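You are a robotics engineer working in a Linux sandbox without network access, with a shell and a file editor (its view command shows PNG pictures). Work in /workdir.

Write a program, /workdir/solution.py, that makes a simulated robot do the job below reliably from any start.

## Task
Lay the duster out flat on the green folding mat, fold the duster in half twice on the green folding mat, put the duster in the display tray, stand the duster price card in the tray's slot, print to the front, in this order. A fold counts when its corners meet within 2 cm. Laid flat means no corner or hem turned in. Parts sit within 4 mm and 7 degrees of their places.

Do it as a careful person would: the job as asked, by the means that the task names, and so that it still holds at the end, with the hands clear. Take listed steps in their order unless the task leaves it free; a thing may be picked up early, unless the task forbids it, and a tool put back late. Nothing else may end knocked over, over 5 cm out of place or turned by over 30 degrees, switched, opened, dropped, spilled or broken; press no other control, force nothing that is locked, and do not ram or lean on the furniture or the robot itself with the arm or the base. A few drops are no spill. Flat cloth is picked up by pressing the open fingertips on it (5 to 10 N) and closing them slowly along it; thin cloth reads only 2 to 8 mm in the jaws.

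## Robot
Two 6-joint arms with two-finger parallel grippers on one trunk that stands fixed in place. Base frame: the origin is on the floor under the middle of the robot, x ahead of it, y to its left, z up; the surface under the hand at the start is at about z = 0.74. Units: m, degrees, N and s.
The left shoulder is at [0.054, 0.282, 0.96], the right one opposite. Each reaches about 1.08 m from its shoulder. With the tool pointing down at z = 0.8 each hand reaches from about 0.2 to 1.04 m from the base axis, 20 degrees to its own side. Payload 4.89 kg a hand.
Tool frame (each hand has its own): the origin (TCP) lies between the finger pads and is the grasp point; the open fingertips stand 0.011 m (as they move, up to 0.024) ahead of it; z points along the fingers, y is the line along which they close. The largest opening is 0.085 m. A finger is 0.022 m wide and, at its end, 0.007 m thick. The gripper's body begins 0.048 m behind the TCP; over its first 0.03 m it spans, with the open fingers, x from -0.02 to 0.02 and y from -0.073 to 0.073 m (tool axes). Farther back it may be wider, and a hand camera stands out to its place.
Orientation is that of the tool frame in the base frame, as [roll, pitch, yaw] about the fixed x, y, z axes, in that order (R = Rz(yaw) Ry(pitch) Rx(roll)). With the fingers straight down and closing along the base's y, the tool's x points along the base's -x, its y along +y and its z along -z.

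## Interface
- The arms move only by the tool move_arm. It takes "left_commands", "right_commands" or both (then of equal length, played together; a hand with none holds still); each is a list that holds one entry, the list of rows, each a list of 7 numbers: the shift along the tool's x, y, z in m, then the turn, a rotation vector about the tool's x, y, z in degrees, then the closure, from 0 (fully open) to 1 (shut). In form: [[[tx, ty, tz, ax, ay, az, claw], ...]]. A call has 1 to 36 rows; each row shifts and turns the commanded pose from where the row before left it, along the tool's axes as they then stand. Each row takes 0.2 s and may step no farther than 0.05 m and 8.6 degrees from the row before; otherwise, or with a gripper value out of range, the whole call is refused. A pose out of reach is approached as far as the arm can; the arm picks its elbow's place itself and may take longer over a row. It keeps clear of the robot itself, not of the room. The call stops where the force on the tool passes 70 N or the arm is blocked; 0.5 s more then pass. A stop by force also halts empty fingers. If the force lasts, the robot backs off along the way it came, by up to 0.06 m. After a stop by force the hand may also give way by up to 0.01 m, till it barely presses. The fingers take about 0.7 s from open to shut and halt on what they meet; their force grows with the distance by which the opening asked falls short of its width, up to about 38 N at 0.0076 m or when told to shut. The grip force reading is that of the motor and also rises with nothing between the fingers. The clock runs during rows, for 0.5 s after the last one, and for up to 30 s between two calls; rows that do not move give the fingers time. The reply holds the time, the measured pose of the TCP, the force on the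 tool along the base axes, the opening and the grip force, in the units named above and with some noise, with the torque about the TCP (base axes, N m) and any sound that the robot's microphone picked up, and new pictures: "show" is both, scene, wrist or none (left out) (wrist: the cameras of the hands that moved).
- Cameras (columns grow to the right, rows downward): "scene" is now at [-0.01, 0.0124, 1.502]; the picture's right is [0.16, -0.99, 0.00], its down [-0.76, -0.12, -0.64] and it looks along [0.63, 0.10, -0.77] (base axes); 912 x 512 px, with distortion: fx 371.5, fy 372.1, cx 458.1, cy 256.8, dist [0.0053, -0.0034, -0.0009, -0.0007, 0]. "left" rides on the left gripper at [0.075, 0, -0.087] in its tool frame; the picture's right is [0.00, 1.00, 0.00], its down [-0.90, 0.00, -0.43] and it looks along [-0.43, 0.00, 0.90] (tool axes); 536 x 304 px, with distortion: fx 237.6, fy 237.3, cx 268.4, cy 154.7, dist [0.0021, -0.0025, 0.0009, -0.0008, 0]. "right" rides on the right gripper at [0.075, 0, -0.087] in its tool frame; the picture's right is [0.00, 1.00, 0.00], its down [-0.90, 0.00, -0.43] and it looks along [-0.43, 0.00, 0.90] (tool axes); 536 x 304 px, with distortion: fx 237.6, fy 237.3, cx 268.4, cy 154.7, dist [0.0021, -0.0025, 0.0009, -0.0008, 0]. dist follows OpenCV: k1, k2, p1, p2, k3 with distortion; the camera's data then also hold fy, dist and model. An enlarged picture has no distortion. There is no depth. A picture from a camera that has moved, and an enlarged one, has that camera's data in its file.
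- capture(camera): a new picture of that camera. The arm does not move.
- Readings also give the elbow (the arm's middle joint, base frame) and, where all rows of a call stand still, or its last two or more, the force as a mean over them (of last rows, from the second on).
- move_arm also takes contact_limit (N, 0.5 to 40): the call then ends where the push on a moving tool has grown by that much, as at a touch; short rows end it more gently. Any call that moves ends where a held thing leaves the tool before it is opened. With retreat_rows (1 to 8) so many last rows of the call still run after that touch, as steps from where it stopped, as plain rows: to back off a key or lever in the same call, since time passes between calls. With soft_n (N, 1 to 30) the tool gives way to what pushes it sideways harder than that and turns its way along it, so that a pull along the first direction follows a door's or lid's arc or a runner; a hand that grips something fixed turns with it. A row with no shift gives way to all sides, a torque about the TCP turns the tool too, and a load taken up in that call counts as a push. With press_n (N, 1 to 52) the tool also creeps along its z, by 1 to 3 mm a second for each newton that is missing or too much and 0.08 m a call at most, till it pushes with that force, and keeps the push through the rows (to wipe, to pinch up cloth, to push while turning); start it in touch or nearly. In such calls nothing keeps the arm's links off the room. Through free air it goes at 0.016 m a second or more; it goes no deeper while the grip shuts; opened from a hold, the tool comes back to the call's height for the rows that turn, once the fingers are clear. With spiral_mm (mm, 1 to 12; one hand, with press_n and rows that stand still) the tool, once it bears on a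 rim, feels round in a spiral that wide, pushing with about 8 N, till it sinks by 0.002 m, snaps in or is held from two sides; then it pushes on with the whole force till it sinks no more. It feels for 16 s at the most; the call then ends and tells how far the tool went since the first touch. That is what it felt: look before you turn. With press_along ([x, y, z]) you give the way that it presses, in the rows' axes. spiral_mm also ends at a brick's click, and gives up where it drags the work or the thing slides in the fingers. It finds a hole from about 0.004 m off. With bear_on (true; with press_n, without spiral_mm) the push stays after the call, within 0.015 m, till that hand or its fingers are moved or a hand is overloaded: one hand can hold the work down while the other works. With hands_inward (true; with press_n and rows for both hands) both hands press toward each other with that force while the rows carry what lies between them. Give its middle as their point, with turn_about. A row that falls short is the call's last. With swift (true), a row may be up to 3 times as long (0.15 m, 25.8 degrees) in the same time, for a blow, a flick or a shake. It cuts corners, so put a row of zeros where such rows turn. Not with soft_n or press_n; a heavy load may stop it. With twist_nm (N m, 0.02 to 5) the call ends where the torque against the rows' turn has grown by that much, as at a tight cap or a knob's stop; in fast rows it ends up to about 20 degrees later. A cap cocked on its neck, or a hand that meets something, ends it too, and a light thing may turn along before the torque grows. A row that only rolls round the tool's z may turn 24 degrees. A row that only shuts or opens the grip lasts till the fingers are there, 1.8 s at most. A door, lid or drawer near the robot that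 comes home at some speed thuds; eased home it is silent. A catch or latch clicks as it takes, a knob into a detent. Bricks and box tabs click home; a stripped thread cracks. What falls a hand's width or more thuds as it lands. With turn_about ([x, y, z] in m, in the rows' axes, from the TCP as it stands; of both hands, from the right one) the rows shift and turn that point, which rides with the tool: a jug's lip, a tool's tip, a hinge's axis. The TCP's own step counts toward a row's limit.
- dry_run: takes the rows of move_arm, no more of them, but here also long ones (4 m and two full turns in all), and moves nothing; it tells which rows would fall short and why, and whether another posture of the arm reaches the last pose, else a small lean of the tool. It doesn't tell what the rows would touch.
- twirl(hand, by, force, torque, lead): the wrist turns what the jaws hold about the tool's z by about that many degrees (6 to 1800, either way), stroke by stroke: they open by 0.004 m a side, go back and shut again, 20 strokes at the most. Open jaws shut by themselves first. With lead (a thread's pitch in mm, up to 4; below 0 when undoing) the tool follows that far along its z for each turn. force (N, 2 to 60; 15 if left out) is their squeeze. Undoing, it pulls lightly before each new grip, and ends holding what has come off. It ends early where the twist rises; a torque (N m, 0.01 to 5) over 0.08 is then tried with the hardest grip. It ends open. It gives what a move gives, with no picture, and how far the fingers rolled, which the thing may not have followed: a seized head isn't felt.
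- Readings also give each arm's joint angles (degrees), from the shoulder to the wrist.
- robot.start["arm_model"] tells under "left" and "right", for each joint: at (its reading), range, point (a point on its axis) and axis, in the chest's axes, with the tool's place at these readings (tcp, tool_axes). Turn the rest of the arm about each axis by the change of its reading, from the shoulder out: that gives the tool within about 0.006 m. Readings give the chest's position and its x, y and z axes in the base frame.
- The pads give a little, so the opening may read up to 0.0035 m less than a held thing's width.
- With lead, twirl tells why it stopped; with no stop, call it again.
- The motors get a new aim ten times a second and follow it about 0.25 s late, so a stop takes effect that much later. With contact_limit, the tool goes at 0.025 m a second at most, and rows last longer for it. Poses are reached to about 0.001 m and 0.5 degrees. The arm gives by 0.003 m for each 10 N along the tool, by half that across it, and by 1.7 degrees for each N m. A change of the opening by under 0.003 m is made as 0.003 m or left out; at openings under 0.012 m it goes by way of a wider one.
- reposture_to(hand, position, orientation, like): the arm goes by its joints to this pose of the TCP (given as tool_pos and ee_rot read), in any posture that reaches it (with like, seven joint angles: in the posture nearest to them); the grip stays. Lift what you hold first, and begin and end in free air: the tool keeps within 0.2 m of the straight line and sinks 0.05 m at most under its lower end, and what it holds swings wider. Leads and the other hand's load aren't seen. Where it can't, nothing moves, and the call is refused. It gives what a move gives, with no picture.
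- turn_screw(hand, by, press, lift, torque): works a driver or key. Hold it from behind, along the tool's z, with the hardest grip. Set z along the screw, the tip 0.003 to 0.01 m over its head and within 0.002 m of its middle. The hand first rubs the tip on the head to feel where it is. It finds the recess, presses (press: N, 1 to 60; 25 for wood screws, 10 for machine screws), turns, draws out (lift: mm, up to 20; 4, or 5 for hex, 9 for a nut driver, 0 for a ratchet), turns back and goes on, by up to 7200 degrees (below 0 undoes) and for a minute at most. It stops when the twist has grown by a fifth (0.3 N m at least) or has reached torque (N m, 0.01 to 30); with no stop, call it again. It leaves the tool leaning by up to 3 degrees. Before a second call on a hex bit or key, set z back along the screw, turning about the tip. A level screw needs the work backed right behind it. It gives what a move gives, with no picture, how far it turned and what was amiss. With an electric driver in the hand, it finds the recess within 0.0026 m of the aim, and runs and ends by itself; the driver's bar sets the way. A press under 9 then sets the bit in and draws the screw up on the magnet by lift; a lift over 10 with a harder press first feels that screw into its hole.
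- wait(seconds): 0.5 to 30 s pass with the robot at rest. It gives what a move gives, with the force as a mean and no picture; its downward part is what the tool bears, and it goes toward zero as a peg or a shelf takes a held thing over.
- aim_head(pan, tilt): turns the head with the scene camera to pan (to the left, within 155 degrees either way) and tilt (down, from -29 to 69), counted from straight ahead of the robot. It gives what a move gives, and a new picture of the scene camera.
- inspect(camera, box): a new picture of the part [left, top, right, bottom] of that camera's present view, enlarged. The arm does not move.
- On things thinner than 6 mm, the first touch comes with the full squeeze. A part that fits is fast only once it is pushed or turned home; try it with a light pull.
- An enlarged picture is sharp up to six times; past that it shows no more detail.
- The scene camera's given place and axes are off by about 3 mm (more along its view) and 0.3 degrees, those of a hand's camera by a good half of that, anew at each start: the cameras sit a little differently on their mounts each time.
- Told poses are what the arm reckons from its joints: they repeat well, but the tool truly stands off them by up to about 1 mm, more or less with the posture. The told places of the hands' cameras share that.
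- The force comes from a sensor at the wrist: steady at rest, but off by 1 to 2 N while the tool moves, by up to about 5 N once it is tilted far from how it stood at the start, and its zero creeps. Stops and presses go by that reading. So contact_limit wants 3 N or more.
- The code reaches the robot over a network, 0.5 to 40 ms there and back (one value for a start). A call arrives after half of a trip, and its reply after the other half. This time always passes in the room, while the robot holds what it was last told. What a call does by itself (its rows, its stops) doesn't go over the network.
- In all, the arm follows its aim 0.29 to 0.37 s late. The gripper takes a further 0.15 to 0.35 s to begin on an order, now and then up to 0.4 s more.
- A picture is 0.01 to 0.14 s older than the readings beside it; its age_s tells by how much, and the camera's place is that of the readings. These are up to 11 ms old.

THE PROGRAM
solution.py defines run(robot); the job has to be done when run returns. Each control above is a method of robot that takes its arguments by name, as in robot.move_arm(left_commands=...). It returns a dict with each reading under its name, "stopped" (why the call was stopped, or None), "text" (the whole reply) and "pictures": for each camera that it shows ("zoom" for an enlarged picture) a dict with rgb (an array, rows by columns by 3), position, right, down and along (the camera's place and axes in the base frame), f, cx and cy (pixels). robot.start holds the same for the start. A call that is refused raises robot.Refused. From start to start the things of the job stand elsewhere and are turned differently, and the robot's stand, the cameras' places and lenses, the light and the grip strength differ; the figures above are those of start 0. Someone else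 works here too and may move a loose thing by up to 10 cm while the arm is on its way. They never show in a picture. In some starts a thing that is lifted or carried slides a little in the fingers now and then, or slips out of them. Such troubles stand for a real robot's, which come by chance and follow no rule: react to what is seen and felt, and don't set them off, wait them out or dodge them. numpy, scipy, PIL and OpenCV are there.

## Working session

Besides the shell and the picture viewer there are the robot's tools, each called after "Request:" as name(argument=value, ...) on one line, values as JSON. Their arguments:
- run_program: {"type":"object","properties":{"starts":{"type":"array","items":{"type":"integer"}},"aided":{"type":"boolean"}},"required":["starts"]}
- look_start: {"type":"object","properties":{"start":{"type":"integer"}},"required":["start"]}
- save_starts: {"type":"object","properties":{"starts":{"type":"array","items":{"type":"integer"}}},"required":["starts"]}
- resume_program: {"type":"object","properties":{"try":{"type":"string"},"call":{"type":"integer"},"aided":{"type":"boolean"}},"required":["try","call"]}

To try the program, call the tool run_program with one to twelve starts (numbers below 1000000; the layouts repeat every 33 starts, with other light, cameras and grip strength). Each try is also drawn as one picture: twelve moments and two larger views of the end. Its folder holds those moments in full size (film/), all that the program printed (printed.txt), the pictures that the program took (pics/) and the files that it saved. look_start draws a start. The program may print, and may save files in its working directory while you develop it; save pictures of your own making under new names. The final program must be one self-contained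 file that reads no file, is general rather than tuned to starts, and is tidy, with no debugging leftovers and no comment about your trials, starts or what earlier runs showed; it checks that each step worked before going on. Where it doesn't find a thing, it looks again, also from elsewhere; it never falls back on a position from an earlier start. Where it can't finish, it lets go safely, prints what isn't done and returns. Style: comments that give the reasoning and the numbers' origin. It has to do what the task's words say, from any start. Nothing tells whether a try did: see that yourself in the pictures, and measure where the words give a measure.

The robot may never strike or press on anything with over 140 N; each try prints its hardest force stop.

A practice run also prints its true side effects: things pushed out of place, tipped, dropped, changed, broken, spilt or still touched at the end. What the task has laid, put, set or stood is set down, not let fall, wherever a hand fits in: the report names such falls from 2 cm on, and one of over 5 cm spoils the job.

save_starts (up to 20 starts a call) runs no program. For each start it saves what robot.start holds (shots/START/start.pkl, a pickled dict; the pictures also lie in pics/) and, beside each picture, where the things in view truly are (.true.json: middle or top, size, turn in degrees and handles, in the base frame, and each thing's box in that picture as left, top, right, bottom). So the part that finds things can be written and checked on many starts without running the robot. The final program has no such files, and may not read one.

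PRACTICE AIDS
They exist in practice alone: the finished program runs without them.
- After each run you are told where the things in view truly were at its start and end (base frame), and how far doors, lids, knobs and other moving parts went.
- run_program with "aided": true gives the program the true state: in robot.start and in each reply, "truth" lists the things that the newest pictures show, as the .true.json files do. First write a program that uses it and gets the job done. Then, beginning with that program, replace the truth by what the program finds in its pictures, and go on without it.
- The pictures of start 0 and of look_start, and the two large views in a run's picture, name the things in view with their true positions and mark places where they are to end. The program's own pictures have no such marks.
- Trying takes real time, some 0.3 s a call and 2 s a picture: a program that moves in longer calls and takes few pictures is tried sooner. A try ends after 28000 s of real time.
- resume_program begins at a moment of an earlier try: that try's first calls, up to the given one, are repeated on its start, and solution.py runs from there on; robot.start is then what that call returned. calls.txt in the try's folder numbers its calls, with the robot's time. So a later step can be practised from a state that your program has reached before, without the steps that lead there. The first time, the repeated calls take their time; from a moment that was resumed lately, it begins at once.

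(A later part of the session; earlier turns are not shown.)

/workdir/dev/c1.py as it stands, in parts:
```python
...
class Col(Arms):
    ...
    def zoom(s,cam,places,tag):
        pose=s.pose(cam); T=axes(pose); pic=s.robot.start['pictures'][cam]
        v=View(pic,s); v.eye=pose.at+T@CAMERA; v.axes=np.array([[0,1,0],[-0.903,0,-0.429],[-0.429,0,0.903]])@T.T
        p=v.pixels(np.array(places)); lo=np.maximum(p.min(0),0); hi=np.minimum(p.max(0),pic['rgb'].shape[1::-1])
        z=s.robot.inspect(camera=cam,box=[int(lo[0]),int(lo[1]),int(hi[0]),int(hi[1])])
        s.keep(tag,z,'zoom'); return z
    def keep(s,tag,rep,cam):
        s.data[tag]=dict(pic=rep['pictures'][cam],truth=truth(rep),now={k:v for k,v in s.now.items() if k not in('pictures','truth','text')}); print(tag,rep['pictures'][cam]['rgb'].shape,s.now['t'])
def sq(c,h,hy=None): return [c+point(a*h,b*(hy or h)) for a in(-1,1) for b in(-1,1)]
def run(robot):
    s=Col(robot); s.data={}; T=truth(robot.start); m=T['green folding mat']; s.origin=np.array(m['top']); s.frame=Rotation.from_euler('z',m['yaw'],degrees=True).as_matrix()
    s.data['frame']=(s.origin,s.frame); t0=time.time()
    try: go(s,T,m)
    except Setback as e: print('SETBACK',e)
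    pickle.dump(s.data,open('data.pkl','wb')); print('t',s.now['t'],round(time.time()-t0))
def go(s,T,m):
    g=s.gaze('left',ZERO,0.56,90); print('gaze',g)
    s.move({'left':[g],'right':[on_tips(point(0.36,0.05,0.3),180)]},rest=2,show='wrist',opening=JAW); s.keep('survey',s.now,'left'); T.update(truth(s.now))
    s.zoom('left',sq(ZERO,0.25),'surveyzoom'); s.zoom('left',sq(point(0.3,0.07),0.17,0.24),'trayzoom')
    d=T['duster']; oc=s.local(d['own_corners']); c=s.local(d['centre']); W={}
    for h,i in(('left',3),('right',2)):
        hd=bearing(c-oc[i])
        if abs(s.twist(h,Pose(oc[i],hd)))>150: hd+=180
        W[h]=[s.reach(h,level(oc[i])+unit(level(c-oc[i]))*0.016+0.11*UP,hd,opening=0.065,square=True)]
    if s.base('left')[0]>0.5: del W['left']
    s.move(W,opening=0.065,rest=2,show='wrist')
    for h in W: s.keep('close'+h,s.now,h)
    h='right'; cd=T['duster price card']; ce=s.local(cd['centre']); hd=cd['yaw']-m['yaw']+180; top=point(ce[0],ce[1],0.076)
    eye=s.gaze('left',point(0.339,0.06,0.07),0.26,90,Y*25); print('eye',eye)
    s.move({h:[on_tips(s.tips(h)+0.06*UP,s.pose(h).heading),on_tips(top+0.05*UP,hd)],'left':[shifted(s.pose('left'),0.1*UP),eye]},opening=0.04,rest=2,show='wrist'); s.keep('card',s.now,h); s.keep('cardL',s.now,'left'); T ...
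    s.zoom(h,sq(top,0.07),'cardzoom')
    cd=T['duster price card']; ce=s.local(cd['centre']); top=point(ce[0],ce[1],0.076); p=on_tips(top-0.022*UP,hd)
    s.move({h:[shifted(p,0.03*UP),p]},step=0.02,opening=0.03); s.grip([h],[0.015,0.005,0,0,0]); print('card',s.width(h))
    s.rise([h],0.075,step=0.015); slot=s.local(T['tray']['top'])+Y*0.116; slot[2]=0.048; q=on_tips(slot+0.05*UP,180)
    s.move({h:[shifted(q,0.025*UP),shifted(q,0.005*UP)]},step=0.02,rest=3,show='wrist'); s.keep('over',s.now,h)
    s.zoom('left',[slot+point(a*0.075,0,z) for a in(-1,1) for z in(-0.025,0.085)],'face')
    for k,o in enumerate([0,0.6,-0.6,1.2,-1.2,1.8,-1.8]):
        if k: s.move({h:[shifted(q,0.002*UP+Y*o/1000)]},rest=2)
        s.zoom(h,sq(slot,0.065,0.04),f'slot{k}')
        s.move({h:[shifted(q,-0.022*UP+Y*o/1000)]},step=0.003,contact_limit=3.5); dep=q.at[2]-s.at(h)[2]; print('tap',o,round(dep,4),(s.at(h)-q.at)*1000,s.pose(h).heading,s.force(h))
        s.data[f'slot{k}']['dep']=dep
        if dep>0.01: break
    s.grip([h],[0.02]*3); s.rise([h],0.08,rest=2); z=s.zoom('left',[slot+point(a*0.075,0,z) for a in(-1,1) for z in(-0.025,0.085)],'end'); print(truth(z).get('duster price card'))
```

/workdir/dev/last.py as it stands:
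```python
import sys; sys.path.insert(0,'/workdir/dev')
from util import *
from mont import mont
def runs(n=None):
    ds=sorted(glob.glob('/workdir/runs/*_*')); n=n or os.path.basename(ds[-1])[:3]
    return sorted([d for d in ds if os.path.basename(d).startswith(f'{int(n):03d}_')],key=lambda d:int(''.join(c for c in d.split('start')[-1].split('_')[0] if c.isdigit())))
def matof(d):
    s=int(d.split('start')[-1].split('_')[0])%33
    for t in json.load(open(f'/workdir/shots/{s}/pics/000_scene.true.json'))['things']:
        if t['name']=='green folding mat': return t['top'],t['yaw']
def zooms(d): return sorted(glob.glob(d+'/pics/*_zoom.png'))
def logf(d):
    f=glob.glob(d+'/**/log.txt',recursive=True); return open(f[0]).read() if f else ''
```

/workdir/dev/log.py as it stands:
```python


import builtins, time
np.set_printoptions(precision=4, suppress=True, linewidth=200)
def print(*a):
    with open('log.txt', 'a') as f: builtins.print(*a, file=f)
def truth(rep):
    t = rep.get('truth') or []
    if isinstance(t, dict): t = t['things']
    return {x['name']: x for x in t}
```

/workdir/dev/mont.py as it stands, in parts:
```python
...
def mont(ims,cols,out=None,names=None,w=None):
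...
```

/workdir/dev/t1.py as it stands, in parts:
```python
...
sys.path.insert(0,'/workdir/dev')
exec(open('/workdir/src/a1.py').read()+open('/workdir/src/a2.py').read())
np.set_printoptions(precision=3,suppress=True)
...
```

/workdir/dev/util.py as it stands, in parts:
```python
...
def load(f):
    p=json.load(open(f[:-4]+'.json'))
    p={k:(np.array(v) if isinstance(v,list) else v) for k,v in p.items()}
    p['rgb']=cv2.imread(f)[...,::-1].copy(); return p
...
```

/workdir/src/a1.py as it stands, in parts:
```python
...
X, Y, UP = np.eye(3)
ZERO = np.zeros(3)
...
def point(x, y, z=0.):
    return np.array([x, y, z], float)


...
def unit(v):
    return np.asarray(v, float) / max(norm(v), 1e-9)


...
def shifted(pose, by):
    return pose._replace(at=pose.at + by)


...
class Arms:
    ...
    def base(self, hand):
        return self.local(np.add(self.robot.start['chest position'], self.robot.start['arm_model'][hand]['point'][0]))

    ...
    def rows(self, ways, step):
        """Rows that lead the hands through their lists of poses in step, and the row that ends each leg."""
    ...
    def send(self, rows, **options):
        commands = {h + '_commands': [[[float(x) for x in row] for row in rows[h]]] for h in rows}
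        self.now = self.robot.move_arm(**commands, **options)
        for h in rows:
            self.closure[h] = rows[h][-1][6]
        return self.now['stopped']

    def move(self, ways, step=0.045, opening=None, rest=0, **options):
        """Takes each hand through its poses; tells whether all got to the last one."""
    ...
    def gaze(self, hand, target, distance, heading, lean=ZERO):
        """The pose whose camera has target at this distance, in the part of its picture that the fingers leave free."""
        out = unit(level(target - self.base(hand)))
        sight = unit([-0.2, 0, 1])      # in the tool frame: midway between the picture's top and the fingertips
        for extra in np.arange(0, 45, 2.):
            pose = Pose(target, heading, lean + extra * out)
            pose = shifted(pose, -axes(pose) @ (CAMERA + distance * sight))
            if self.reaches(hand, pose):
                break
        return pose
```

```bash
cd /workdir; for s in 0 1 5 7 8; do echo == $s; cat $(find runs/026_start$s -name log.txt) | cut -c1-260; done; ls runs/026_start0 runs/026_start0/*; cat dev/util.py dev/mont.py
```

```text
== 0
gaze Pose(at=array([-0.    , -0.0348,  0.4621]), heading=90, lean=array([0., 0., 0.]))
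survey (304, 536, 3) 2.5
surveyzoom (306, 536, 3) 2.5
trayzoom (306, 536, 3) 2.5
closeleft (304, 536, 3) 5.5
closeright (304, 536, 3) 5.5
eye Pose(at=array([0.339 , 0.0108, 0.2324]), heading=90, lean=array([ 0., 25.,  0.]))
card (304, 536, 3) 9.8
cardL (304, 536, 3) 9.8
cardzoom (306, 536, 3) 9.8
card 0.0011
  MISS 0.02 ['right']
over (304, 536, 3) 17.6
face (306, 536, 3) 17.6
slot0 (306, 536, 3) 17.6
  MISS 0.047 ['right']
tap 0 -0.0249 [ 0.      1.0969 24.9   ] -179.99982546685328 [-0.3536  0.495  -0.1   ]
  MISS 0.023 ['right']
slot1 (306, 536, 3) 22.4
  MISS 0.047 ['right']
tap 0.6 -0.0249 [ 0.      1.0969 24.9   ] -179.99982546685328 [-0.2828  0.4243 -0.1   ]
  MISS 0.023 ['right']
slot2 (306, 536, 3) 27.2
  MISS 0.047 ['right']
tap -0.6 -0.0249 [ 0.      1.0969 24.9   ] -179.99982546685328 [-0.3536  0.495  -0.1   ]
  MISS 0.023 ['right']
slot3 (306, 536, 3) 32.0
  MISS 0.047 ['right']
tap 1.2 -0.0249 [ 0.      1.0969 24.9   ] -179.99982546685328 [-0.2121  0.6364 -0.1   ]
  MISS 0.023 ['right']
slot4 (306, 536, 3) 36.8
  MISS 0.047 ['right']
tap -1.2 -0.0249 [ 0.      1.0969 24.9   ] -179.99982546685328 [-0.2828  0.5657 -0.1   ]
  MISS 0.023 ['right']
slot5 (306, 536, 3) 41.6
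  MISS 0.047 ['right']
tap 1.8 -0.0248 [ 0.      1.0969 24.8   ] -179.99982546685328 [-0.3536  0.7778 -0.1   ]
  MISS 0.023 ['right']
slot6 (306, 536, 3) 46.5
  MISS 0.047 ['right']
tap -1.8 -0.0249 [ 0.      1.0969 24.9   ] -179.99982546685328 [-0.4243  0.5657 -0.1   ]
  MISS 0.007 ['right']
end (306, 536, 3) 53.5
{'name': 'duster price card', 'centre': [0.55, -0.049, 0.758], 'size': [0.098, 0.001, 0.072], 'yaw': -135.0, 'tilt': 112, 'foot_top_z': [0.744, 0.772]}
t 53.5 110
== 1
gaze Pose(at=array([-0.    , -0.0348,  0.4621]), heading=90, lean=array([0., 0., 0.]))
survey (304, 536, 3) 2.4
surveyzoom (306, 536, 3) 2.4
trayzoom (306, 536, 3) 2.4
closeleft (304, 536, 3) 5.4
closeright (304, 536, 3) 5.4
eye Pose(at=array([0.339 , 0.0108, 0.2324]), heading=90, lean=array([ 0., 25.,  0.]))
card (304, 536, 3) 9.2
cardL (304, 536, 3) 9.2
cardzoom (306, 536, 3) 9.2
card 0.0012
  MISS 0.02 ['right']
over (304, 536, 3) 17.7
face (306, 536, 3) 17.7
slot0 (306, 536, 3) 17.7
  MISS 0.046 ['right']
tap 0 -0.0237 [-0.4243  1.5211 23.7   ] 179.3 [ 0.1414 -0.1414  0.2   ]
  MISS 0.022 ['right']
slot1 (306, 536, 3) 22.6
  MISS 0.046 ['right']
tap 0.6 -0.0237 [-0.4243  1.5211 23.7   ] 179.3 [ 0.2121 -0.0707  0.1   ]
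  MISS 0.022 ['right']
slot2 (306, 536, 3) 27.5
  MISS 0.046 ['right']
tap -0.6 -0.0237 [-0.4243  1.5211 23.7   ] 179.3 [ 0.2121  0.2121 -0.2   ]
  MISS 0.022 ['right']
slot3 (306, 536, 3) 32.4
  MISS 0.046 ['right']
tap 1.2 -0.0237 [-0.4243  1.5211 23.7   ] 179.3 [0.1414 0.1414 0.3   ]
  MISS 0.022 ['right']
slot4 (306, 536, 3) 37.3
  MISS 0.046 ['right']
tap -1.2 -0.0237 [-0.4243  1.5211 23.7   ] 179.3 [ 0.2828 -0.      0.3   ]
  MISS 0.022 ['right']
slot5 (306, 536, 3) 42.1
  MISS 0.046 ['right']
tap 1.8 -0.0237 [-0.4243  1.5211 23.7   ] 179.3 [-0.0707  0.3536  0.2   ]
  MISS 0.022 ['right']
slot6 (306, 536, 3) 47.0
  MISS 0.046 ['right']
tap -1.8 -0.0237 [-0.4243  1.5211 23.7   ] 179.3 [0.1414 0.1414 0.2   ]
  MISS 0.007 ['right']
end (306, 536, 3) 54.4
{'name': 'duster price card', 'centre': [0.515, -0.083, 0.758], 'size': [0.098, 0.001, 0.072], 'yaw': -135.0, 'tilt': 112, 'foot_top_z': [0.744, 0.772]}
t 54.4 115
== 5
gaze Pose(at=array([-0.    , -0.0348,  0.4621]), heading=90, lean=array([0., 0., 0.]))
survey (304, 536, 3) 2.4
surveyzoom (306, 536, 3) 2.4
trayzoom (306, 536, 3) 2.4
closeleft (304, 536, 3) 5.4
closeright (304, 536, 3) 5.4
eye Pose(at=array([0.339 , 0.0108, 0.2324]), heading=90, lean=array([ 0., 25.,  0.]))
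  MISS 0.487 ['right', 'left']
card (304, 536, 3) 7.2
cardL (304, 536, 3) 7.2
== 7
gaze Pose(at=array([-0.    , -0.0348,  0.4621]), heading=90, lean=array([0., 0., 0.]))
survey (304, 536, 3) 2.5
surveyzoom (306, 536, 3) 2.5
trayzoom (306, 536, 3) 2.5
closeleft (304, 536, 3) 5.7
closeright (304, 536, 3) 5.7
eye Pose(at=array([0.339 , 0.0108, 0.2324]), heading=90, lean=array([ 0., 25.,  0.]))
  MISS 0.516 ['right', 'left']
card (304, 536, 3) 6.8
cardL (304, 536, 3) 6.8
== 8
gaze Pose(at=array([ 0.1006, -0.1732,  0.4179]), heading=90, lean=array([-12.9414,  17.791 ,   0.    ]))
survey (304, 536, 3) 3.6
surveyzoom (306, 536, 3) 3.6
trayzoom (306, 536, 3) 3.6
SETBACK a place is out of the left hand's reach
t 3.6 7
runs/026_start0/calls.txt
runs/026_start0/data.pkl
runs/026_start0/film.png
runs/026_start0/log.txt
runs/026_start0/printed.txt
runs/026_start0/solution.py

runs/026_start0:
calls.txt
data.pkl
film
film.png
log.txt
pics
printed.txt
solution.py

runs/026_start0/film:
00_0s.png
01_6s.png
02_12s.png
03_12s.png
04_18s.png
05_26s.png
06_32s.png
07_41s.png
08_46s.png
09_46s.png
10_52s.png
11_54s.png

runs/026_start0/pics:
000_left.json
000_left.png
000_right.json
000_right.png
000_scene.json
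000_scene.png
001_left.json
001_left.png
001_right.json
001_right.png
002_zoom.json
002_zoom.png
003_zoom.json
003_zoom.png
004_left.json
004_left.png
004_right.json
004_right.png
006_left.json
006_left.png
006_right.json
006_right.png
007_zoom.json
007_zoom.png
012_right.json
012_right.png
014_zoom.json
014_zoom.png
015_zoom.json
015_zoom.png
018_zoom.json
018_zoom.png
022_zoom.json
022_zoom.png
026_zoom.json
026_zoom.png
029_zoom.json
029_zoom.png
033_zoom.json
033_zoom.png
037_zoom.json
037_zoom.png
042_zoom.json
042_zoom.png
import json,cv2,numpy as np,glob,os
def load(f):
    p=json.load(open(f[:-4]+'.json'))
    p={k:(np.array(v) if isinstance(v,list) else v) for k,v in p.items()}
    p['rgb']=cv2.imread(f)[...,::-1].copy(); return p
def pix(pic,P):
    d=np.array(P,float)-pic['position']; z=d@pic['along']
    return np.stack([pic['cx']+pic['f']*(d@pic['right'])/z,pic['cy']+pic.get('fy',pic['f'])*(d@pic['down'])/z],-1)
def ortho(pic,o,yaw,half=0.25,res=0.001,z=0.001):
    a=np.radians(yaw); n=int(2*half/res); g=(np.arange(n)+.5)*res-half
    u,v=np.meshgrid(g,-g)
    P=np.stack([o[0]+u*np.cos(a)-v*np.sin(a),o[1]+u*np.sin(a)+v*np.cos(a),u*0+o[2]+z],-1)
    m=pix(pic,P).astype(np.float32)
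    return cv2.remap(pic['rgb'],m[...,0],m[...,1],cv2.INTER_LINEAR)
import sys,cv2,numpy as np,os
def mont(ims,cols,out=None,names=None,w=None):
    if w: ims=[cv2.resize(i,(w,int(i.shape[0]*w/i.shape[1])),interpolation=cv2.INTER_AREA if w<i.shape[1] else cv2.INTER_CUBIC) for i in ims]
    H=max(i.shape[0] for i in ims);W=max(i.shape[1] for i in ims)
    rows=(len(ims)+cols-1)//cols
    M=np.zeros((rows*H,cols*W,3),np.uint8)
    for k,i in enumerate(ims):
        y,x=k//cols*H,k%cols*W
        M[y:y+i.shape[0],x:x+i.shape[1]]=i if i.ndim==3 else i[...,None]
        if names: cv2.putText(M,names[k],(x+3,y+14),0,0.5,(255,255,255),1)
    if out: cv2.imwrite(out,M)
    return M
if __name__=='__main__':
    out,cols,w=sys.argv[1],int(sys.argv[2]),int(sys.argv[3]); fs=sys.argv[4:]
    mont([cv2.imread(f) for f in fs],cols,'/workdir/view/'+out+'.png',[os.path.basename(f)[:-4] for f in fs],w or None)
```

```bash
cd /workdir; cut -c1-400 runs/026_start0/calls.txt | head -24; echo; cut -c1-400 runs/026_start5/calls.txt; python3 -c "
import pickle
d=pickle.load(open('runs/026_start5/data.pkl','rb')) if __import__('os').path.exists('runs/026_start5/data.pkl') else None
print(d and d.keys())
d=pickle.load(open('runs/026_start0/data.pkl','rb'));print(d['over']['now'])"; cat runs/026_start5/printed.txt | tail -5
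```

```text
1 2.5 s move_arm
2 2.6 s inspect
3 2.6 s inspect
4 5.5 s move_arm
5 9.8 s move_arm
6 9.8 s inspect
7 11.5 s move_arm
8 14.0 s move_arm
9 15.9 s move_arm
10 17.6 s move_arm
11 17.6 s inspect
12 17.7 s inspect
13 21.6 s move_arm
14 22.4 s move_arm
15 22.5 s inspect
16 26.4 s move_arm
17 27.2 s move_arm
18 27.3 s inspect
19 31.2 s move_arm
20 32.0 s move_arm
21 32.1 s inspect
22 36.0 s move_arm
23 36.8 s move_arm
24 36.9 s inspect

1 2.4 s move_arm
2 2.4 s inspect
3 2.5 s inspect
4 5.4 s move_arm
5 7.2 s move_arm
None
{'stopped': None, 't': 17.6, 'left_tool_pos': [0.5435, -0.0403, 0.975], 'left_ee_rot': [-179.9, 25.1, 134.9], 'left_contact_force': [-0.4, -0.1, 1.0], 'left_torque': [0.08, 0.02, 0.0], 'left_grip_width': 0.0403, 'left_grasp_force': 0.1, 'left_joint angles': [29.5, 17.5, 0.0, 105.2, 147.0, 83.4, -14.1], 'left_elbow': [0.168, 0.3511, 1.3651], 'right_tool_pos': [0.5797, -0.0778, 0.8889], 'right_ee_rot': [-179.8, -0.1, -135.0], 'right_contact_force': [0.8, -0.2, -0.1], 'right_torque': [0.05, 0.1, 0.01], 'right_grip_width': 0.0011, 'right_grasp_force': 30.0, 'right_joint angles': [21.0, 25.0, 0.0, 98.2, 123.2, 90.2, -24.0], 'right_elbow': [0.2251, -0.3488, 1.3448], 'right hand out of reach, approached as far as the arm can': 'row 5 (row 5: the arm would meet the other arm; short by 0.02 m and 0.0 degrees)', "right joints allow a turn about the tool's z of": [200.0, -150.0], 'chest position': [0.0, -0.0, 0.9601], 'chest axes': [[1.0, 0.0, 0.0], [0.0, 1.0, 0.0], [0.0, 0.0, 1.0]], 'head pan, tilt': [9.2, 50.1]}
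    return self._answer()
           ~~~~~~~~~~~~^^
Refused: -166 is not a number from 0 to 304
```

View /workdir/runs/026_start0/film/05_26s.png

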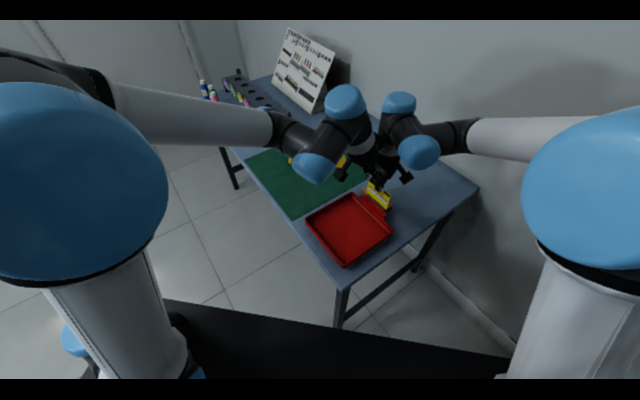

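```bash
cd /workdir; cat > dev/v1.py <<'E'
import sys,pickle; sys.path.insert(0,'/workdir/dev')
from last import *
n=sys.argv[1]; tags=sys.argv[2].split(','); cols=int(sys.argv[3]); sel=[int(x) for x in sys.argv[4].split(',')] if len(sys.argv)>4 else None
ims=[];nm=[]
for d in runs(n):
    s=int(d.split('start')[-1])
    if sel and s not in sel: continue
    if not os.path.exists(d+'/data.pkl'): continue
    D=pickle.load(open(d+'/data.pkl','rb'))
    for t in tags:
        if t in D: ims.append(np.ascontiguousarray(D[t]['pic']['rgb'][...,::-1])); nm.append(f'{s} {t}')
mont(ims,cols,'/workdir/view/v.png',nm)
E
python3 dev/v1.py 26 survey,surveyzoom,trayzoom,closeleft,closeright,card,cardL,cardzoom,over,face,slot0,end 3 0
```

```text
(no output)
```

View /workdir/view/v.png

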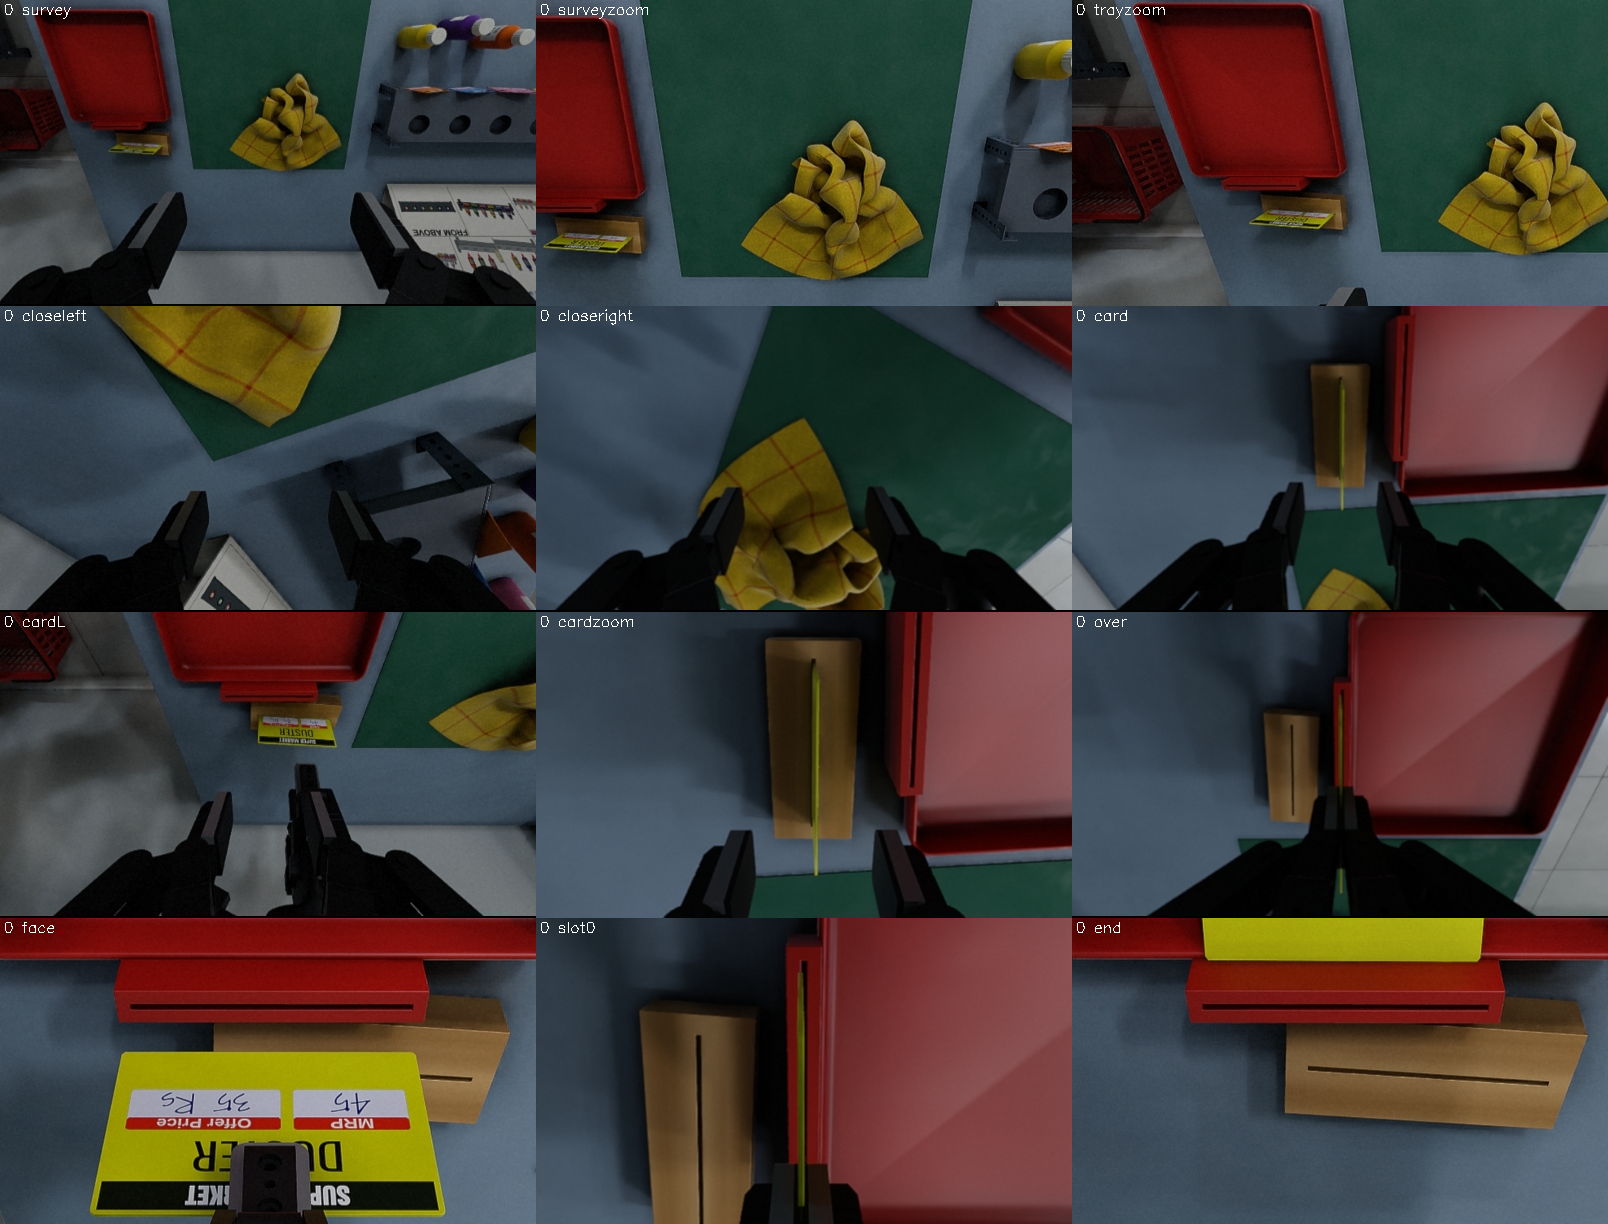

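```bash
cd /workdir; python3 - <<'E'
s=open('src/a1.py').read()
s=s.replace("sight = unit([-0.2, 0, 1]) ","sight = unit([-0.29, 0, 1]) ")
s=s.replace("""        for h in rows:
            self.closure[h] = rows[h][-1][6]
""","""        for h in rows:
            self.closure[h] = rows[h][-1][6]
        for k in self.now:  #D
            if 'reach' in k: print('  REACH', k[:5], self.now[k])  #D
""")
open('src/a1.py','w').write(s)
s=open('dev/c1.py').read()
s=s.replace("point(0.339,0.06,0.07),0.26,90,Y*25","point(0.339,0.06,0.07),0.30,90,Y*38").replace("s.gaze('left',ZERO,0.56,90)","s.gaze('left',ZERO,0.58,90)")
s=s.replace("    except Setback as e: print('SETBACK',e)","    except Exception as e: print('SETBACK',repr(e))")
s=s.replace("""    for h,i in(('left',3),('right',2)):
""","""    for h,i in(('left',3),('right',2)):
        if h=='left' and s.base('left')[0]>0.5: continue
""").replace("    if s.base('left')[0]>0.5: del W['left']\n","")
s=s.replace("""    s.move({h:[shifted(q,0.025*UP),shifted(q,0.005*UP)]},step=0.02,rest=3,show='wrist'); s.keep('over',s.now,h)""","""    s.move({h:[shifted(q,0.025*UP+0.012*Y),shifted(q,0.004*UP+0.012*Y)]},step=0.02,rest=3); s.zoom(h,sq(slot,0.065,0.04),'beside')
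    s.move({h:[shifted(q,0.004*UP)]},step=0.02,rest=3,show='wrist'); s.keep('over',s.now,h)""")
s=s.replace("[0,0.6,-0.6,1.2,-1.2,1.8,-1.8]","[0,0.7,-0.7,1.4,-1.4]")
open('dev/c1.py','w').write(s)
E
cat src/a1.py src/a2.py dev/log.py dev/c1.py > solution.py
```

```text
(no output)
```

Request:
run_program(starts=[5,7,8,11,12,13,14,15,16,17,18,19], aided=true)

```text
start 5: the program ran to its end; ended at 8 s after 6 calls; force stops 0; side effects: none; picture: runs/027_start5/film.png
truly, at the start (base frame, m): duster middle [0.819, 0.295, 0.759], its own corners [[0.809, 0.38, 0.743], [0.731, 0.296, 0.743], [0.758, 0.161, 0.743], [0.937, 0.325, 0.743]], 41% lying open; green folding mat top [0.741, 0.313, 0.742], turned -135.0 degrees; tray top [0.462, 0.111, 0.744], turned -135.0 degrees; duster price card middle [0.662, -0.053, 0.782], turned -164.0 degrees; card stand middle [0.662, -0.054, 0.752], turned -164.0 degrees; display tray middle [0.466, 0.107, 0.765], turned -135.0 degrees; travel bottle middle [0.858, 0.599, 0.793], turned -163.0 degrees; price ticket middle [0.946, 0.553, 0.808], turned -135.0 degrees; travel bottle middle [0.9, 0.663, 0.793], turned -150.0 degrees
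truly, at the end (base frame, m): duster middle [0.819, 0.295, 0.759], its own corners [[0.809, 0.38, 0.743], [0.731, 0.296, 0.743], [0.758, 0.161, 0.743], [0.937, 0.325, 0.743]], 41% lying open; green folding mat top [0.741, 0.313, 0.742], turned -135.0 degrees; tray top [0.462, 0.111, 0.744], turned -135.0 degrees; duster price card middle [0.662, -0.053, 0.782], turned -164.0 degrees; price ticket middle [0.946, 0.553, 0.808], turned -135.0 degrees; card stand middle [0.662, -0.054, 0.752], turned -164.0 degrees; travel bottle middle [0.858, 0.599, 0.793], turned -163.0 degrees; price ticket middle [1.007, 0.614, 0.808], turned -135.0 degrees; display tray middle [0.466, 0.107, 0.765], turned -135.0 degrees; travel bottle middle [0.9, 0.663, 0.793], turned -150.0 degrees; price ticket middle [1.067, 0.675, 0.809], turned -135.0 degrees; travel bottle middle [0.964, 0.705, 0.793], turned -95.0 degrees; counter rack middle [1.137, 0.666, 0.79], turned -135.0 degrees

start 7: the program ran to its end; ended at 7 s after 6 calls; force stops 0; side effects: none; picture: runs/027_start7/film.png
truly, at the start (base frame, m): duster middle [0.889, 0.183, 0.762], its own corners [[0.894, 0.261, 0.743], [0.796, 0.173, 0.747], [0.814, 0.096, 0.743], [1.024, 0.197, 0.743]], 36% lying open; green folding mat top [0.776, 0.206, 0.742], turned -135.0 degrees; tray top [0.497, 0.005, 0.744], turned -135.0 degrees; duster price card middle [0.801, -0.122, 0.782], turned -144.0 degrees; display tray middle [0.502, 0.001, 0.765], turned -135.0 degrees; card stand middle [0.801, -0.122, 0.752], turned -144.0 degrees; travel bottle middle [0.893, 0.493, 0.793], turned -163.0 degrees
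truly, at the end (base frame, m): duster middle [0.889, 0.183, 0.762], its own corners [[0.894, 0.261, 0.743], [0.796, 0.173, 0.747], [0.814, 0.096, 0.743], [1.024, 0.197, 0.743]], 36% lying open; green folding mat top [0.776, 0.206, 0.742], turned -135.0 degrees; tray top [0.497, 0.005, 0.744], turned -135.0 degrees; duster price card middle [0.801, -0.122, 0.782], turned -144.0 degrees; card stand middle [0.801, -0.122, 0.752], turned -144.0 degrees; price ticket middle [0.981, 0.447, 0.808], turned -135.0 degrees; price ticket middle [1.042, 0.508, 0.808], turned -135.0 degrees; travel bottle middle [0.893, 0.493, 0.793], turned -163.0 degrees; display tray middle [0.502, 0.001, 0.765], turned -135.0 degrees; counter rack leaflet middle [1.387, 0.345, 0.873], turned -135.0 degrees; counter rack middle [1.172, 0.56, 0.79], turned -135.0 degrees

start 8: the program ran to its end; ended at 8 s after 6 calls; force stops 0; side effects: none; picture: runs/027_start8/film.png
truly, at the start (base frame, m): duster middle [0.678, -0.558, 0.761], its own corners [[0.754, -0.514, 0.743], [0.636, -0.479, 0.743], [0.547, -0.58, 0.743], [0.772, -0.65, 0.742]], 37% lying open; green folding mat top [0.695, -0.453, 0.742], turned -180.0 degrees; tray top [0.355, -0.398, 0.744], turned -180.0 degrees; duster price card middle [0.357, -0.63, 0.782], turned -168.0 degrees; display tray middle [0.355, -0.404, 0.765], turned -180.0 degrees; card stand middle [0.357, -0.631, 0.752], turned -168.0 degrees
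truly, at the end (base frame, m): duster middle [0.678, -0.558, 0.761], its own corners [[0.754, -0.514, 0.743], [0.636, -0.479, 0.743], [0.547, -0.58, 0.743], [0.772, -0.65, 0.742]], 37% lying open; green folding mat top [0.695, -0.453, 0.742], turned -180.0 degrees; tray top [0.355, -0.398, 0.744], turned -180.0 degrees; duster price card middle [0.357, -0.63, 0.782], turned -168.0 degrees; card stand middle [0.357, -0.631, 0.752], turned -168.0 degrees; display tray middle [0.355, -0.404, 0.765], turned -180.0 degrees

start 11: the program ran to its end; ended at 26 s after 18 calls; force stops 0; side effects: none; picture: runs/027_start11/film.png
truly, at the start (base frame, m): duster middle [0.807, 0.164, 0.76], its own corners [[0.794, 0.245, 0.743], [0.729, 0.166, 0.778], [0.714, 0.036, 0.749], [0.913, 0.167, 0.743]], 32% lying open; green folding mat top [0.741, 0.171, 0.742], turned -135.0 degrees; tray top [0.462, -0.03, 0.744], turned -135.0 degrees; duster price card middle [0.619, -0.175, 0.782], turned -123.0 degrees; card stand middle [0.62, -0.176, 0.752], turned -123.0 degrees; display tray middle [0.466, -0.035, 0.765], turned -135.0 degrees; travel bottle middle [0.858, 0.457, 0.793], turned -163.0 degrees
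truly, at the end (base frame, m): duster middle [0.807, 0.164, 0.76], its own corners [[0.794, 0.245, 0.743], [0.729, 0.166, 0.778], [0.714, 0.036, 0.749], [0.913, 0.167, 0.743]], 32% lying open; tray top [0.462, -0.03, 0.744], turned -135.0 degrees; duster price card middle [0.545, -0.113, 0.808], turned -135.0 degrees; display tray middle [0.466, -0.035, 0.765], turned -135.0 degrees; card stand middle [0.618, -0.175, 0.752], turned -123.0 degrees

start 12: the program ran to its end; ended at 25 s after 18 calls; force stops 0; side effects: none; picture: runs/027_start12/film.png
truly, at the start (base frame, m): duster middle [0.821, 0.101, 0.761], its own corners [[0.837, 0.181, 0.743], [0.735, 0.122, 0.743], [0.738, -0.026, 0.743], [0.965, 0.127, 0.743]], 38% lying open; green folding mat top [0.741, 0.171, 0.742], turned -135.0 degrees; tray top [0.462, -0.03, 0.744], turned -135.0 degrees; duster price card middle [0.636, -0.174, 0.782], turned -129.0 degrees; card stand middle [0.637, -0.175, 0.752], turned -129.0 degrees; display tray middle [0.466, -0.035, 0.765], turned -135.0 degrees; travel bottle middle [0.858, 0.457, 0.793], turned -163.0 degrees; price ticket middle [0.946, 0.412, 0.808], turned -135.0 degrees
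truly, at the end (base frame, m): duster middle [0.821, 0.101, 0.761], its own corners [[0.837, 0.181, 0.743], [0.735, 0.122, 0.743], [0.738, -0.026, 0.743], [0.965, 0.127, 0.743]], 38% lying open; tray top [0.462, -0.03, 0.744], turned -135.0 degrees; duster price card middle [0.544, -0.112, 0.808], turned -135.0 degrees; display tray middle [0.466, -0.035, 0.765], turned -135.0 degrees; card stand middle [0.637, -0.174, 0.752], turned -129.0 degrees

start 13: the program ran to its end; ended at 25 s after 18 calls; force stops 0; side effects: none; picture: runs/027_start13/film.png
truly, at the start (base frame, m): duster middle [0.862, 0.154, 0.758], its own corners [[0.874, 0.239, 0.743], [0.773, 0.191, 0.759], [0.733, 0.058, 0.743], [1.007, 0.105, 0.741]], 38% lying open; green folding mat top [0.776, 0.206, 0.742], turned -135.0 degrees; tray top [0.497, 0.005, 0.744], turned -135.0 degrees; duster price card middle [0.662, -0.179, 0.782], turned -158.0 degrees; card stand middle [0.662, -0.18, 0.752], turned -158.0 degrees; travel bottle middle [0.893, 0.493, 0.793], turned -163.0 degrees; display tray middle [0.502, 0.001, 0.765], turned -135.0 degrees; price ticket middle [0.981, 0.447, 0.808], turned -135.0 degrees; travel bottle middle [0.936, 0.556, 0.793], turned -150.0 degrees; price ticket middle [1.042, 0.508, 0.808], turned -135.0 degrees
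truly, at the end (base frame, m): duster middle [0.862, 0.154, 0.758], its own corners [[0.874, 0.239, 0.743], [0.773, 0.191, 0.759], [0.733, 0.058, 0.743], [1.007, 0.105, 0.741]], 38% lying open; tray top [0.497, 0.005, 0.744], turned -135.0 degrees; duster price card middle [0.662, -0.181, 0.782], turned -158.0 degrees; display tray middle [0.502, 0.001, 0.765], turned -135.0 degrees; card stand middle [0.662, -0.18, 0.752], turned -158.0 degrees

start 14: the program ran to its end; ended at 27 s after 18 calls; force stops 0; side effects: none; picture: runs/027_start14/film.png
truly, at the start (base frame, m): duster middle [0.83, 0.109, 0.758], its own corners [[0.806, 0.205, 0.743], [0.742, 0.121, 0.753], [0.815, -0.063, 0.741], [0.942, 0.173, 0.747]], 41% lying open; green folding mat top [0.741, 0.171, 0.742], turned -135.0 degrees; tray top [0.462, -0.03, 0.744], turned -135.0 degrees; duster price card middle [0.636, -0.192, 0.782], turned -113.0 degrees; card stand middle [0.637, -0.192, 0.752], turned -113.0 degrees; display tray middle [0.466, -0.035, 0.765], turned -135.0 degrees; travel bottle middle [0.858, 0.457, 0.793], turned -163.0 degrees
truly, at the end (base frame, m): duster middle [0.83, 0.109, 0.758], its own corners [[0.806, 0.205, 0.743], [0.742, 0.121, 0.753], [0.815, -0.063, 0.741], [0.942, 0.173, 0.747]], 41% lying open; tray top [0.462, -0.03, 0.744], turned -135.0 degrees; duster price card middle [0.544, -0.112, 0.808], turned -135.0 degrees; display tray middle [0.466, -0.035, 0.765], turned -135.0 degrees; card stand middle [0.637, -0.192, 0.752], turned -113.0 degrees

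start 15: the program ran to its end; ended at 25 s after 18 calls; force stops 0; side effects: none; picture: runs/027_start15/film.png
truly, at the start (base frame, m): duster middle [0.707, -0.527, 0.758], its own corners [[0.768, -0.453, 0.743], [0.647, -0.464, 0.743], [0.569, -0.583, 0.743], [0.837, -0.609, 0.742]], 43% lying open; green folding mat top [0.745, -0.403, 0.742], turned -180.0 degrees; tray top [0.405, -0.348, 0.744], turned -180.0 degrees; duster price card middle [0.435, -0.538, 0.782], turned 157.0 degrees; card stand middle [0.434, -0.539, 0.752], turned 157.0 degrees; display tray middle [0.405, -0.354, 0.765], turned -180.0 degrees
truly, at the end (base frame, m): duster middle [0.707, -0.527, 0.758], its own corners [[0.768, -0.453, 0.743], [0.647, -0.464, 0.743], [0.569, -0.583, 0.743], [0.837, -0.609, 0.742]], 43% lying open; green folding mat top [0.745, -0.403, 0.742], turned -180.0 degrees; tray top [0.405, -0.348, 0.744], turned -180.0 degrees; duster price card middle [0.404, -0.464, 0.808], turned -180.0 degrees; card stand middle [0.435, -0.538, 0.752], turned 157.0 degrees; display tray middle [0.405, -0.354, 0.765], turned -180.0 degrees

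start 16: the program ran to its end; ended at 25 s after 18 calls; force stops 0; side effects: none; picture: runs/027_start16/film.png
truly, at the start (base frame, m): duster middle [0.847, 0.173, 0.76], its own corners [[0.857, 0.248, 0.746], [0.759, 0.187, 0.743], [0.755, 0.061, 0.743], [0.996, 0.182, 0.741]], 37% lying open; green folding mat top [0.741, 0.242, 0.742], turned -135.0 degrees; tray top [0.462, 0.04, 0.744], turned -135.0 degrees; duster price card middle [0.583, -0.11, 0.782], turned -131.0 degrees; card stand middle [0.584, -0.111, 0.752], turned -131.0 degrees; display tray middle [0.466, 0.036, 0.765], turned -135.0 degrees; travel bottle middle [0.858, 0.528, 0.793], turned -163.0 degrees
truly, at the end (base frame, m): duster middle [0.847, 0.173, 0.76], its own corners [[0.857, 0.248, 0.746], [0.759, 0.187, 0.743], [0.755, 0.061, 0.743], [0.996, 0.182, 0.741]], 37% lying open; tray top [0.462, 0.04, 0.744], turned -135.0 degrees; duster price card middle [0.543, -0.042, 0.808], turned -135.0 degrees; card stand middle [0.584, -0.11, 0.752], turned -131.0 degrees; display tray middle [0.466, 0.036, 0.765], turned -135.0 degrees

start 17: the program ran to its end; ended at 26 s after 18 calls; force stops 0; side effects: none; picture: runs/027_start17/film.png
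truly, at the start (base frame, m): duster middle [0.803, 0.225, 0.759], its own corners [[0.787, 0.333, 0.743], [0.704, 0.221, 0.754], [0.734, 0.103, 0.743], [0.91, 0.236, 0.743]], 40% lying open; green folding mat top [0.741, 0.242, 0.742], turned -135.0 degrees; tray top [0.462, 0.04, 0.744], turned -135.0 degrees; duster price card middle [0.702, -0.145, 0.782], turned -170.0 degrees; display tray middle [0.466, 0.036, 0.765], turned -135.0 degrees; card stand middle [0.702, -0.146, 0.752], turned -170.0 degrees; travel bottle middle [0.858, 0.528, 0.793], turned -163.0 degrees; price ticket middle [0.946, 0.483, 0.808], turned -135.0 degrees; travel bottle middle [0.9, 0.592, 0.793], turned -150.0 degrees; price ticket middle [1.007, 0.543, 0.808], turned -135.0 degrees; travel bottle middle [0.964, 0.634, 0.793], turned -95.0 degrees
truly, at the end (base frame, m): duster middle [0.803, 0.225, 0.759], its own corners [[0.787, 0.333, 0.743], [0.704, 0.221, 0.754], [0.734, 0.103, 0.743], [0.91, 0.236, 0.743]], 40% lying open; tray top [0.462, 0.04, 0.744], turned -135.0 degrees; duster price card middle [0.544, -0.042, 0.808], turned -135.0 degrees; display tray middle [0.466, 0.036, 0.765], turned -135.0 degrees; card stand middle [0.702, -0.146, 0.752], turned -170.0 degrees

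start 18: the program ran to its end; ended at 25 s after 18 calls; force stops 0; side effects: none; picture: runs/027_start18/film.png
truly, at the start (base frame, m): duster middle [0.793, 0.138, 0.762], its own corners [[0.798, 0.248, 0.743], [0.699, 0.128, 0.743], [0.721, 0.041, 0.743], [0.916, 0.153, 0.743]], 37% lying open; green folding mat top [0.741, 0.171, 0.742], turned -135.0 degrees; tray top [0.462, -0.03, 0.744], turned -135.0 degrees; duster price card middle [0.564, -0.181, 0.782], turned -137.0 degrees; card stand middle [0.564, -0.182, 0.752], turned -137.0 degrees; travel bottle middle [0.858, 0.457, 0.793], turned -163.0 degrees; price ticket middle [0.946, 0.412, 0.808], turned -135.0 degrees; display tray middle [0.466, -0.035, 0.765], turned -135.0 degrees; travel bottle middle [0.9, 0.521, 0.793], turned -150.0 degrees
truly, at the end (base frame, m): duster middle [0.793, 0.138, 0.762], its own corners [[0.798, 0.248, 0.743], [0.699, 0.128, 0.743], [0.721, 0.041, 0.743], [0.916, 0.153, 0.743]], 37% lying open; tray top [0.462, -0.03, 0.744], turned -135.0 degrees; duster price card middle [0.545, -0.112, 0.808], turned -135.0 degrees; card stand middle [0.564, -0.182, 0.752], turned -137.0 degrees; display tray middle [0.466, -0.035, 0.765], turned -135.0 degrees

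start 19: the program ran to its end; ended at 34 s after 30 calls; force stops 0; side effects: none; picture: runs/027_start19/film.png
truly, at the start (base frame, m): duster middle [0.761, 0.173, 0.76], its own corners [[0.756, 0.26, 0.743], [0.675, 0.177, 0.743], [0.677, 0.071, 0.743], [0.907, 0.177, 0.743]], 36% lying open; green folding mat top [0.741, 0.171, 0.742], turned -135.0 degrees; tray top [0.462, -0.03, 0.744], turned -135.0 degrees; duster price card middle [0.684, -0.215, 0.782], turned -142.0 degrees; card stand middle [0.685, -0.216, 0.752], turned -142.0 degrees; display tray middle [0.466, -0.035, 0.765], turned -135.0 degrees; travel bottle middle [0.858, 0.457, 0.793], turned -163.0 degrees
truly, at the end (base frame, m): duster middle [0.761, 0.173, 0.76], its own corners [[0.756, 0.26, 0.743], [0.675, 0.177, 0.743], [0.677, 0.071, 0.743], [0.907, 0.177, 0.743]], 36% lying open; tray top [0.462, -0.03, 0.744], turned -135.0 degrees; duster price card middle [0.543, -0.112, 0.808], turned -135.0 degrees; display tray middle [0.466, -0.035, 0.765], turned -135.0 degrees; card stand middle [0.685, -0.216, 0.752], turned -142.0 degrees
```

```bash
cd /workdir; for d in runs/027_*; do echo == $d; grep -E "tap|REACH|MOVE|MISS|SETB|^card [0-9]" $d/log.txt | cut -c1-220; done
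```

```text
== runs/027_start11
card 0.0012
  MOVE stopped in row 9 (right hand): the force on the tool changed by as much as was asked; the 
tap 0 0.0181 [  0.2828   0.2484 -18.1   ] 179.9 [-0.1414 -0.7071  0.5   ]
== runs/027_start12
card 0.0012
  MOVE stopped in row 9 (right hand): the force on the tool changed by as much as was asked; the 
tap 0 0.0174 [  0.5657   0.3898 -17.4   ] -179.90000000000003 [-0.4243  0.      1.5   ]
== runs/027_start13
card 0.0012
  MOVE stopped in row 6 (right hand): the held thing left the tool; the commanded pose is now the
tap 0 0.0227 [  0.       0.5312 -22.7   ] 179.99973819994764 [-0.2828  0.1414  0.3   ]
== runs/027_start14
card 0.0011
  MOVE stopped in row 9 (right hand): the force on the tool changed by as much as was asked; the 
tap 0 0.0188 [  0.      -0.0345 -18.8   ] 179.90008726650692 [-0.4243  0.4243  1.3   ]
== runs/027_start15
  REACH left  row 2 (row 2: joint 3 at its end (1 is at the shoulder); short by 0.023 m and 0.0 degrees)
  MISS 0.371 ['right', 'left']
card 0.0012
  MOVE stopped in row 9 (right hand): the force on the tool changed by as much as was asked; the 
tap 0 0.0185 [ -0.1   0.4 -18.5] -179.9 [-0.7 -0.1  0.9]
== runs/027_start16
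card 0.0014
  MOVE stopped in row 9 (right hand): the force on the tool changed by as much as was asked; the 
tap 0 0.0179 [  0.4243  -0.0345 -17.9   ] -179.6 [ 0.7071 -0.2828 -0.3   ]
== runs/027_start17
card 0.0012
  MOVE stopped in row 9 (right hand): the force on the tool changed by as much as was asked; the 
tap 0 0.0183 [ -0.3536   0.0362 -18.3   ] 180.0 [-0.2121 -0.495   1.1   ]
== runs/027_start18
card 0.0012
  MOVE stopped in row 9 (right hand): the force on the tool changed by as much as was asked; the 
tap 0 0.018 [ -0.0707   0.4605 -18.    ] -179.90000000000003 [-0.2828 -0.5657  1.7   ]
== runs/027_start19
card 0.0012
  MOVE stopped in row 4 (right hand): the force on the tool changed by as much as was asked; the 
tap 0 0.0001 [-0.1414  0.2484 -0.1   ] -179.70017453314674 [-0.2121  0.0707  0.3   ]
  MOVE stopped in row 3 (right hand): the force on the tool changed by as much as was asked; the 
tap 0.7 0.0018 [-0.1414  0.2484 -1.8   ] 179.79973819994765 [ 0.2828  0.4243 -0.5   ]
  MOVE stopped in row 3 (right hand): the force on the tool changed by as much as was asked; the 
tap -0.7 0.0005 [ 0.0707  0.3191 -0.5   ] 179.8006981352452 [-0.1414  0.1414  0.9   ]
  MOVE stopped in row 3 (right hand): the force on the tool changed by as much as was asked; the 
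tap 1.4 0.0005 [-0.2828  0.3898 -0.5   ] -179.70017453314674 [-0.4243  0.2828  0.1   ]
  MOVE stopped in row 3 (right hand): the force on the tool changed by as much as was asked; the 
tap -1.4 0.0004 [-0.1414 -1.0244 -0.4   ] 179.79973819994765 [-0.4243  0.      0.5   ]
== runs/027_start5
  REACH right row 2 (row 2: joint 3 at its end (1 is at the shoulder); short by 0.01 m and 1.0 degrees)
  MISS 0.512 ['right', 'left']
SETBACK Refused('-168 is not a number from 0 to 304')
== runs/027_start7
  REACH right row 2 (row 2: joint 3 at its end (1 is at the shoulder); short by 0.012 m and 2.0 degrees)
  MISS 0.547 ['right', 'left']
SETBACK Refused('-49 is not a number from 0 to 304')
== runs/027_start8
  REACH left  row 3 (row 3: joint 3 at its end (1 is at the shoulder); short by 0.017 m and 0.0 degrees)
  MISS 0.397 ['right', 'left']
SETBACK Refused('-49 is not a number from 0 to 304')
```

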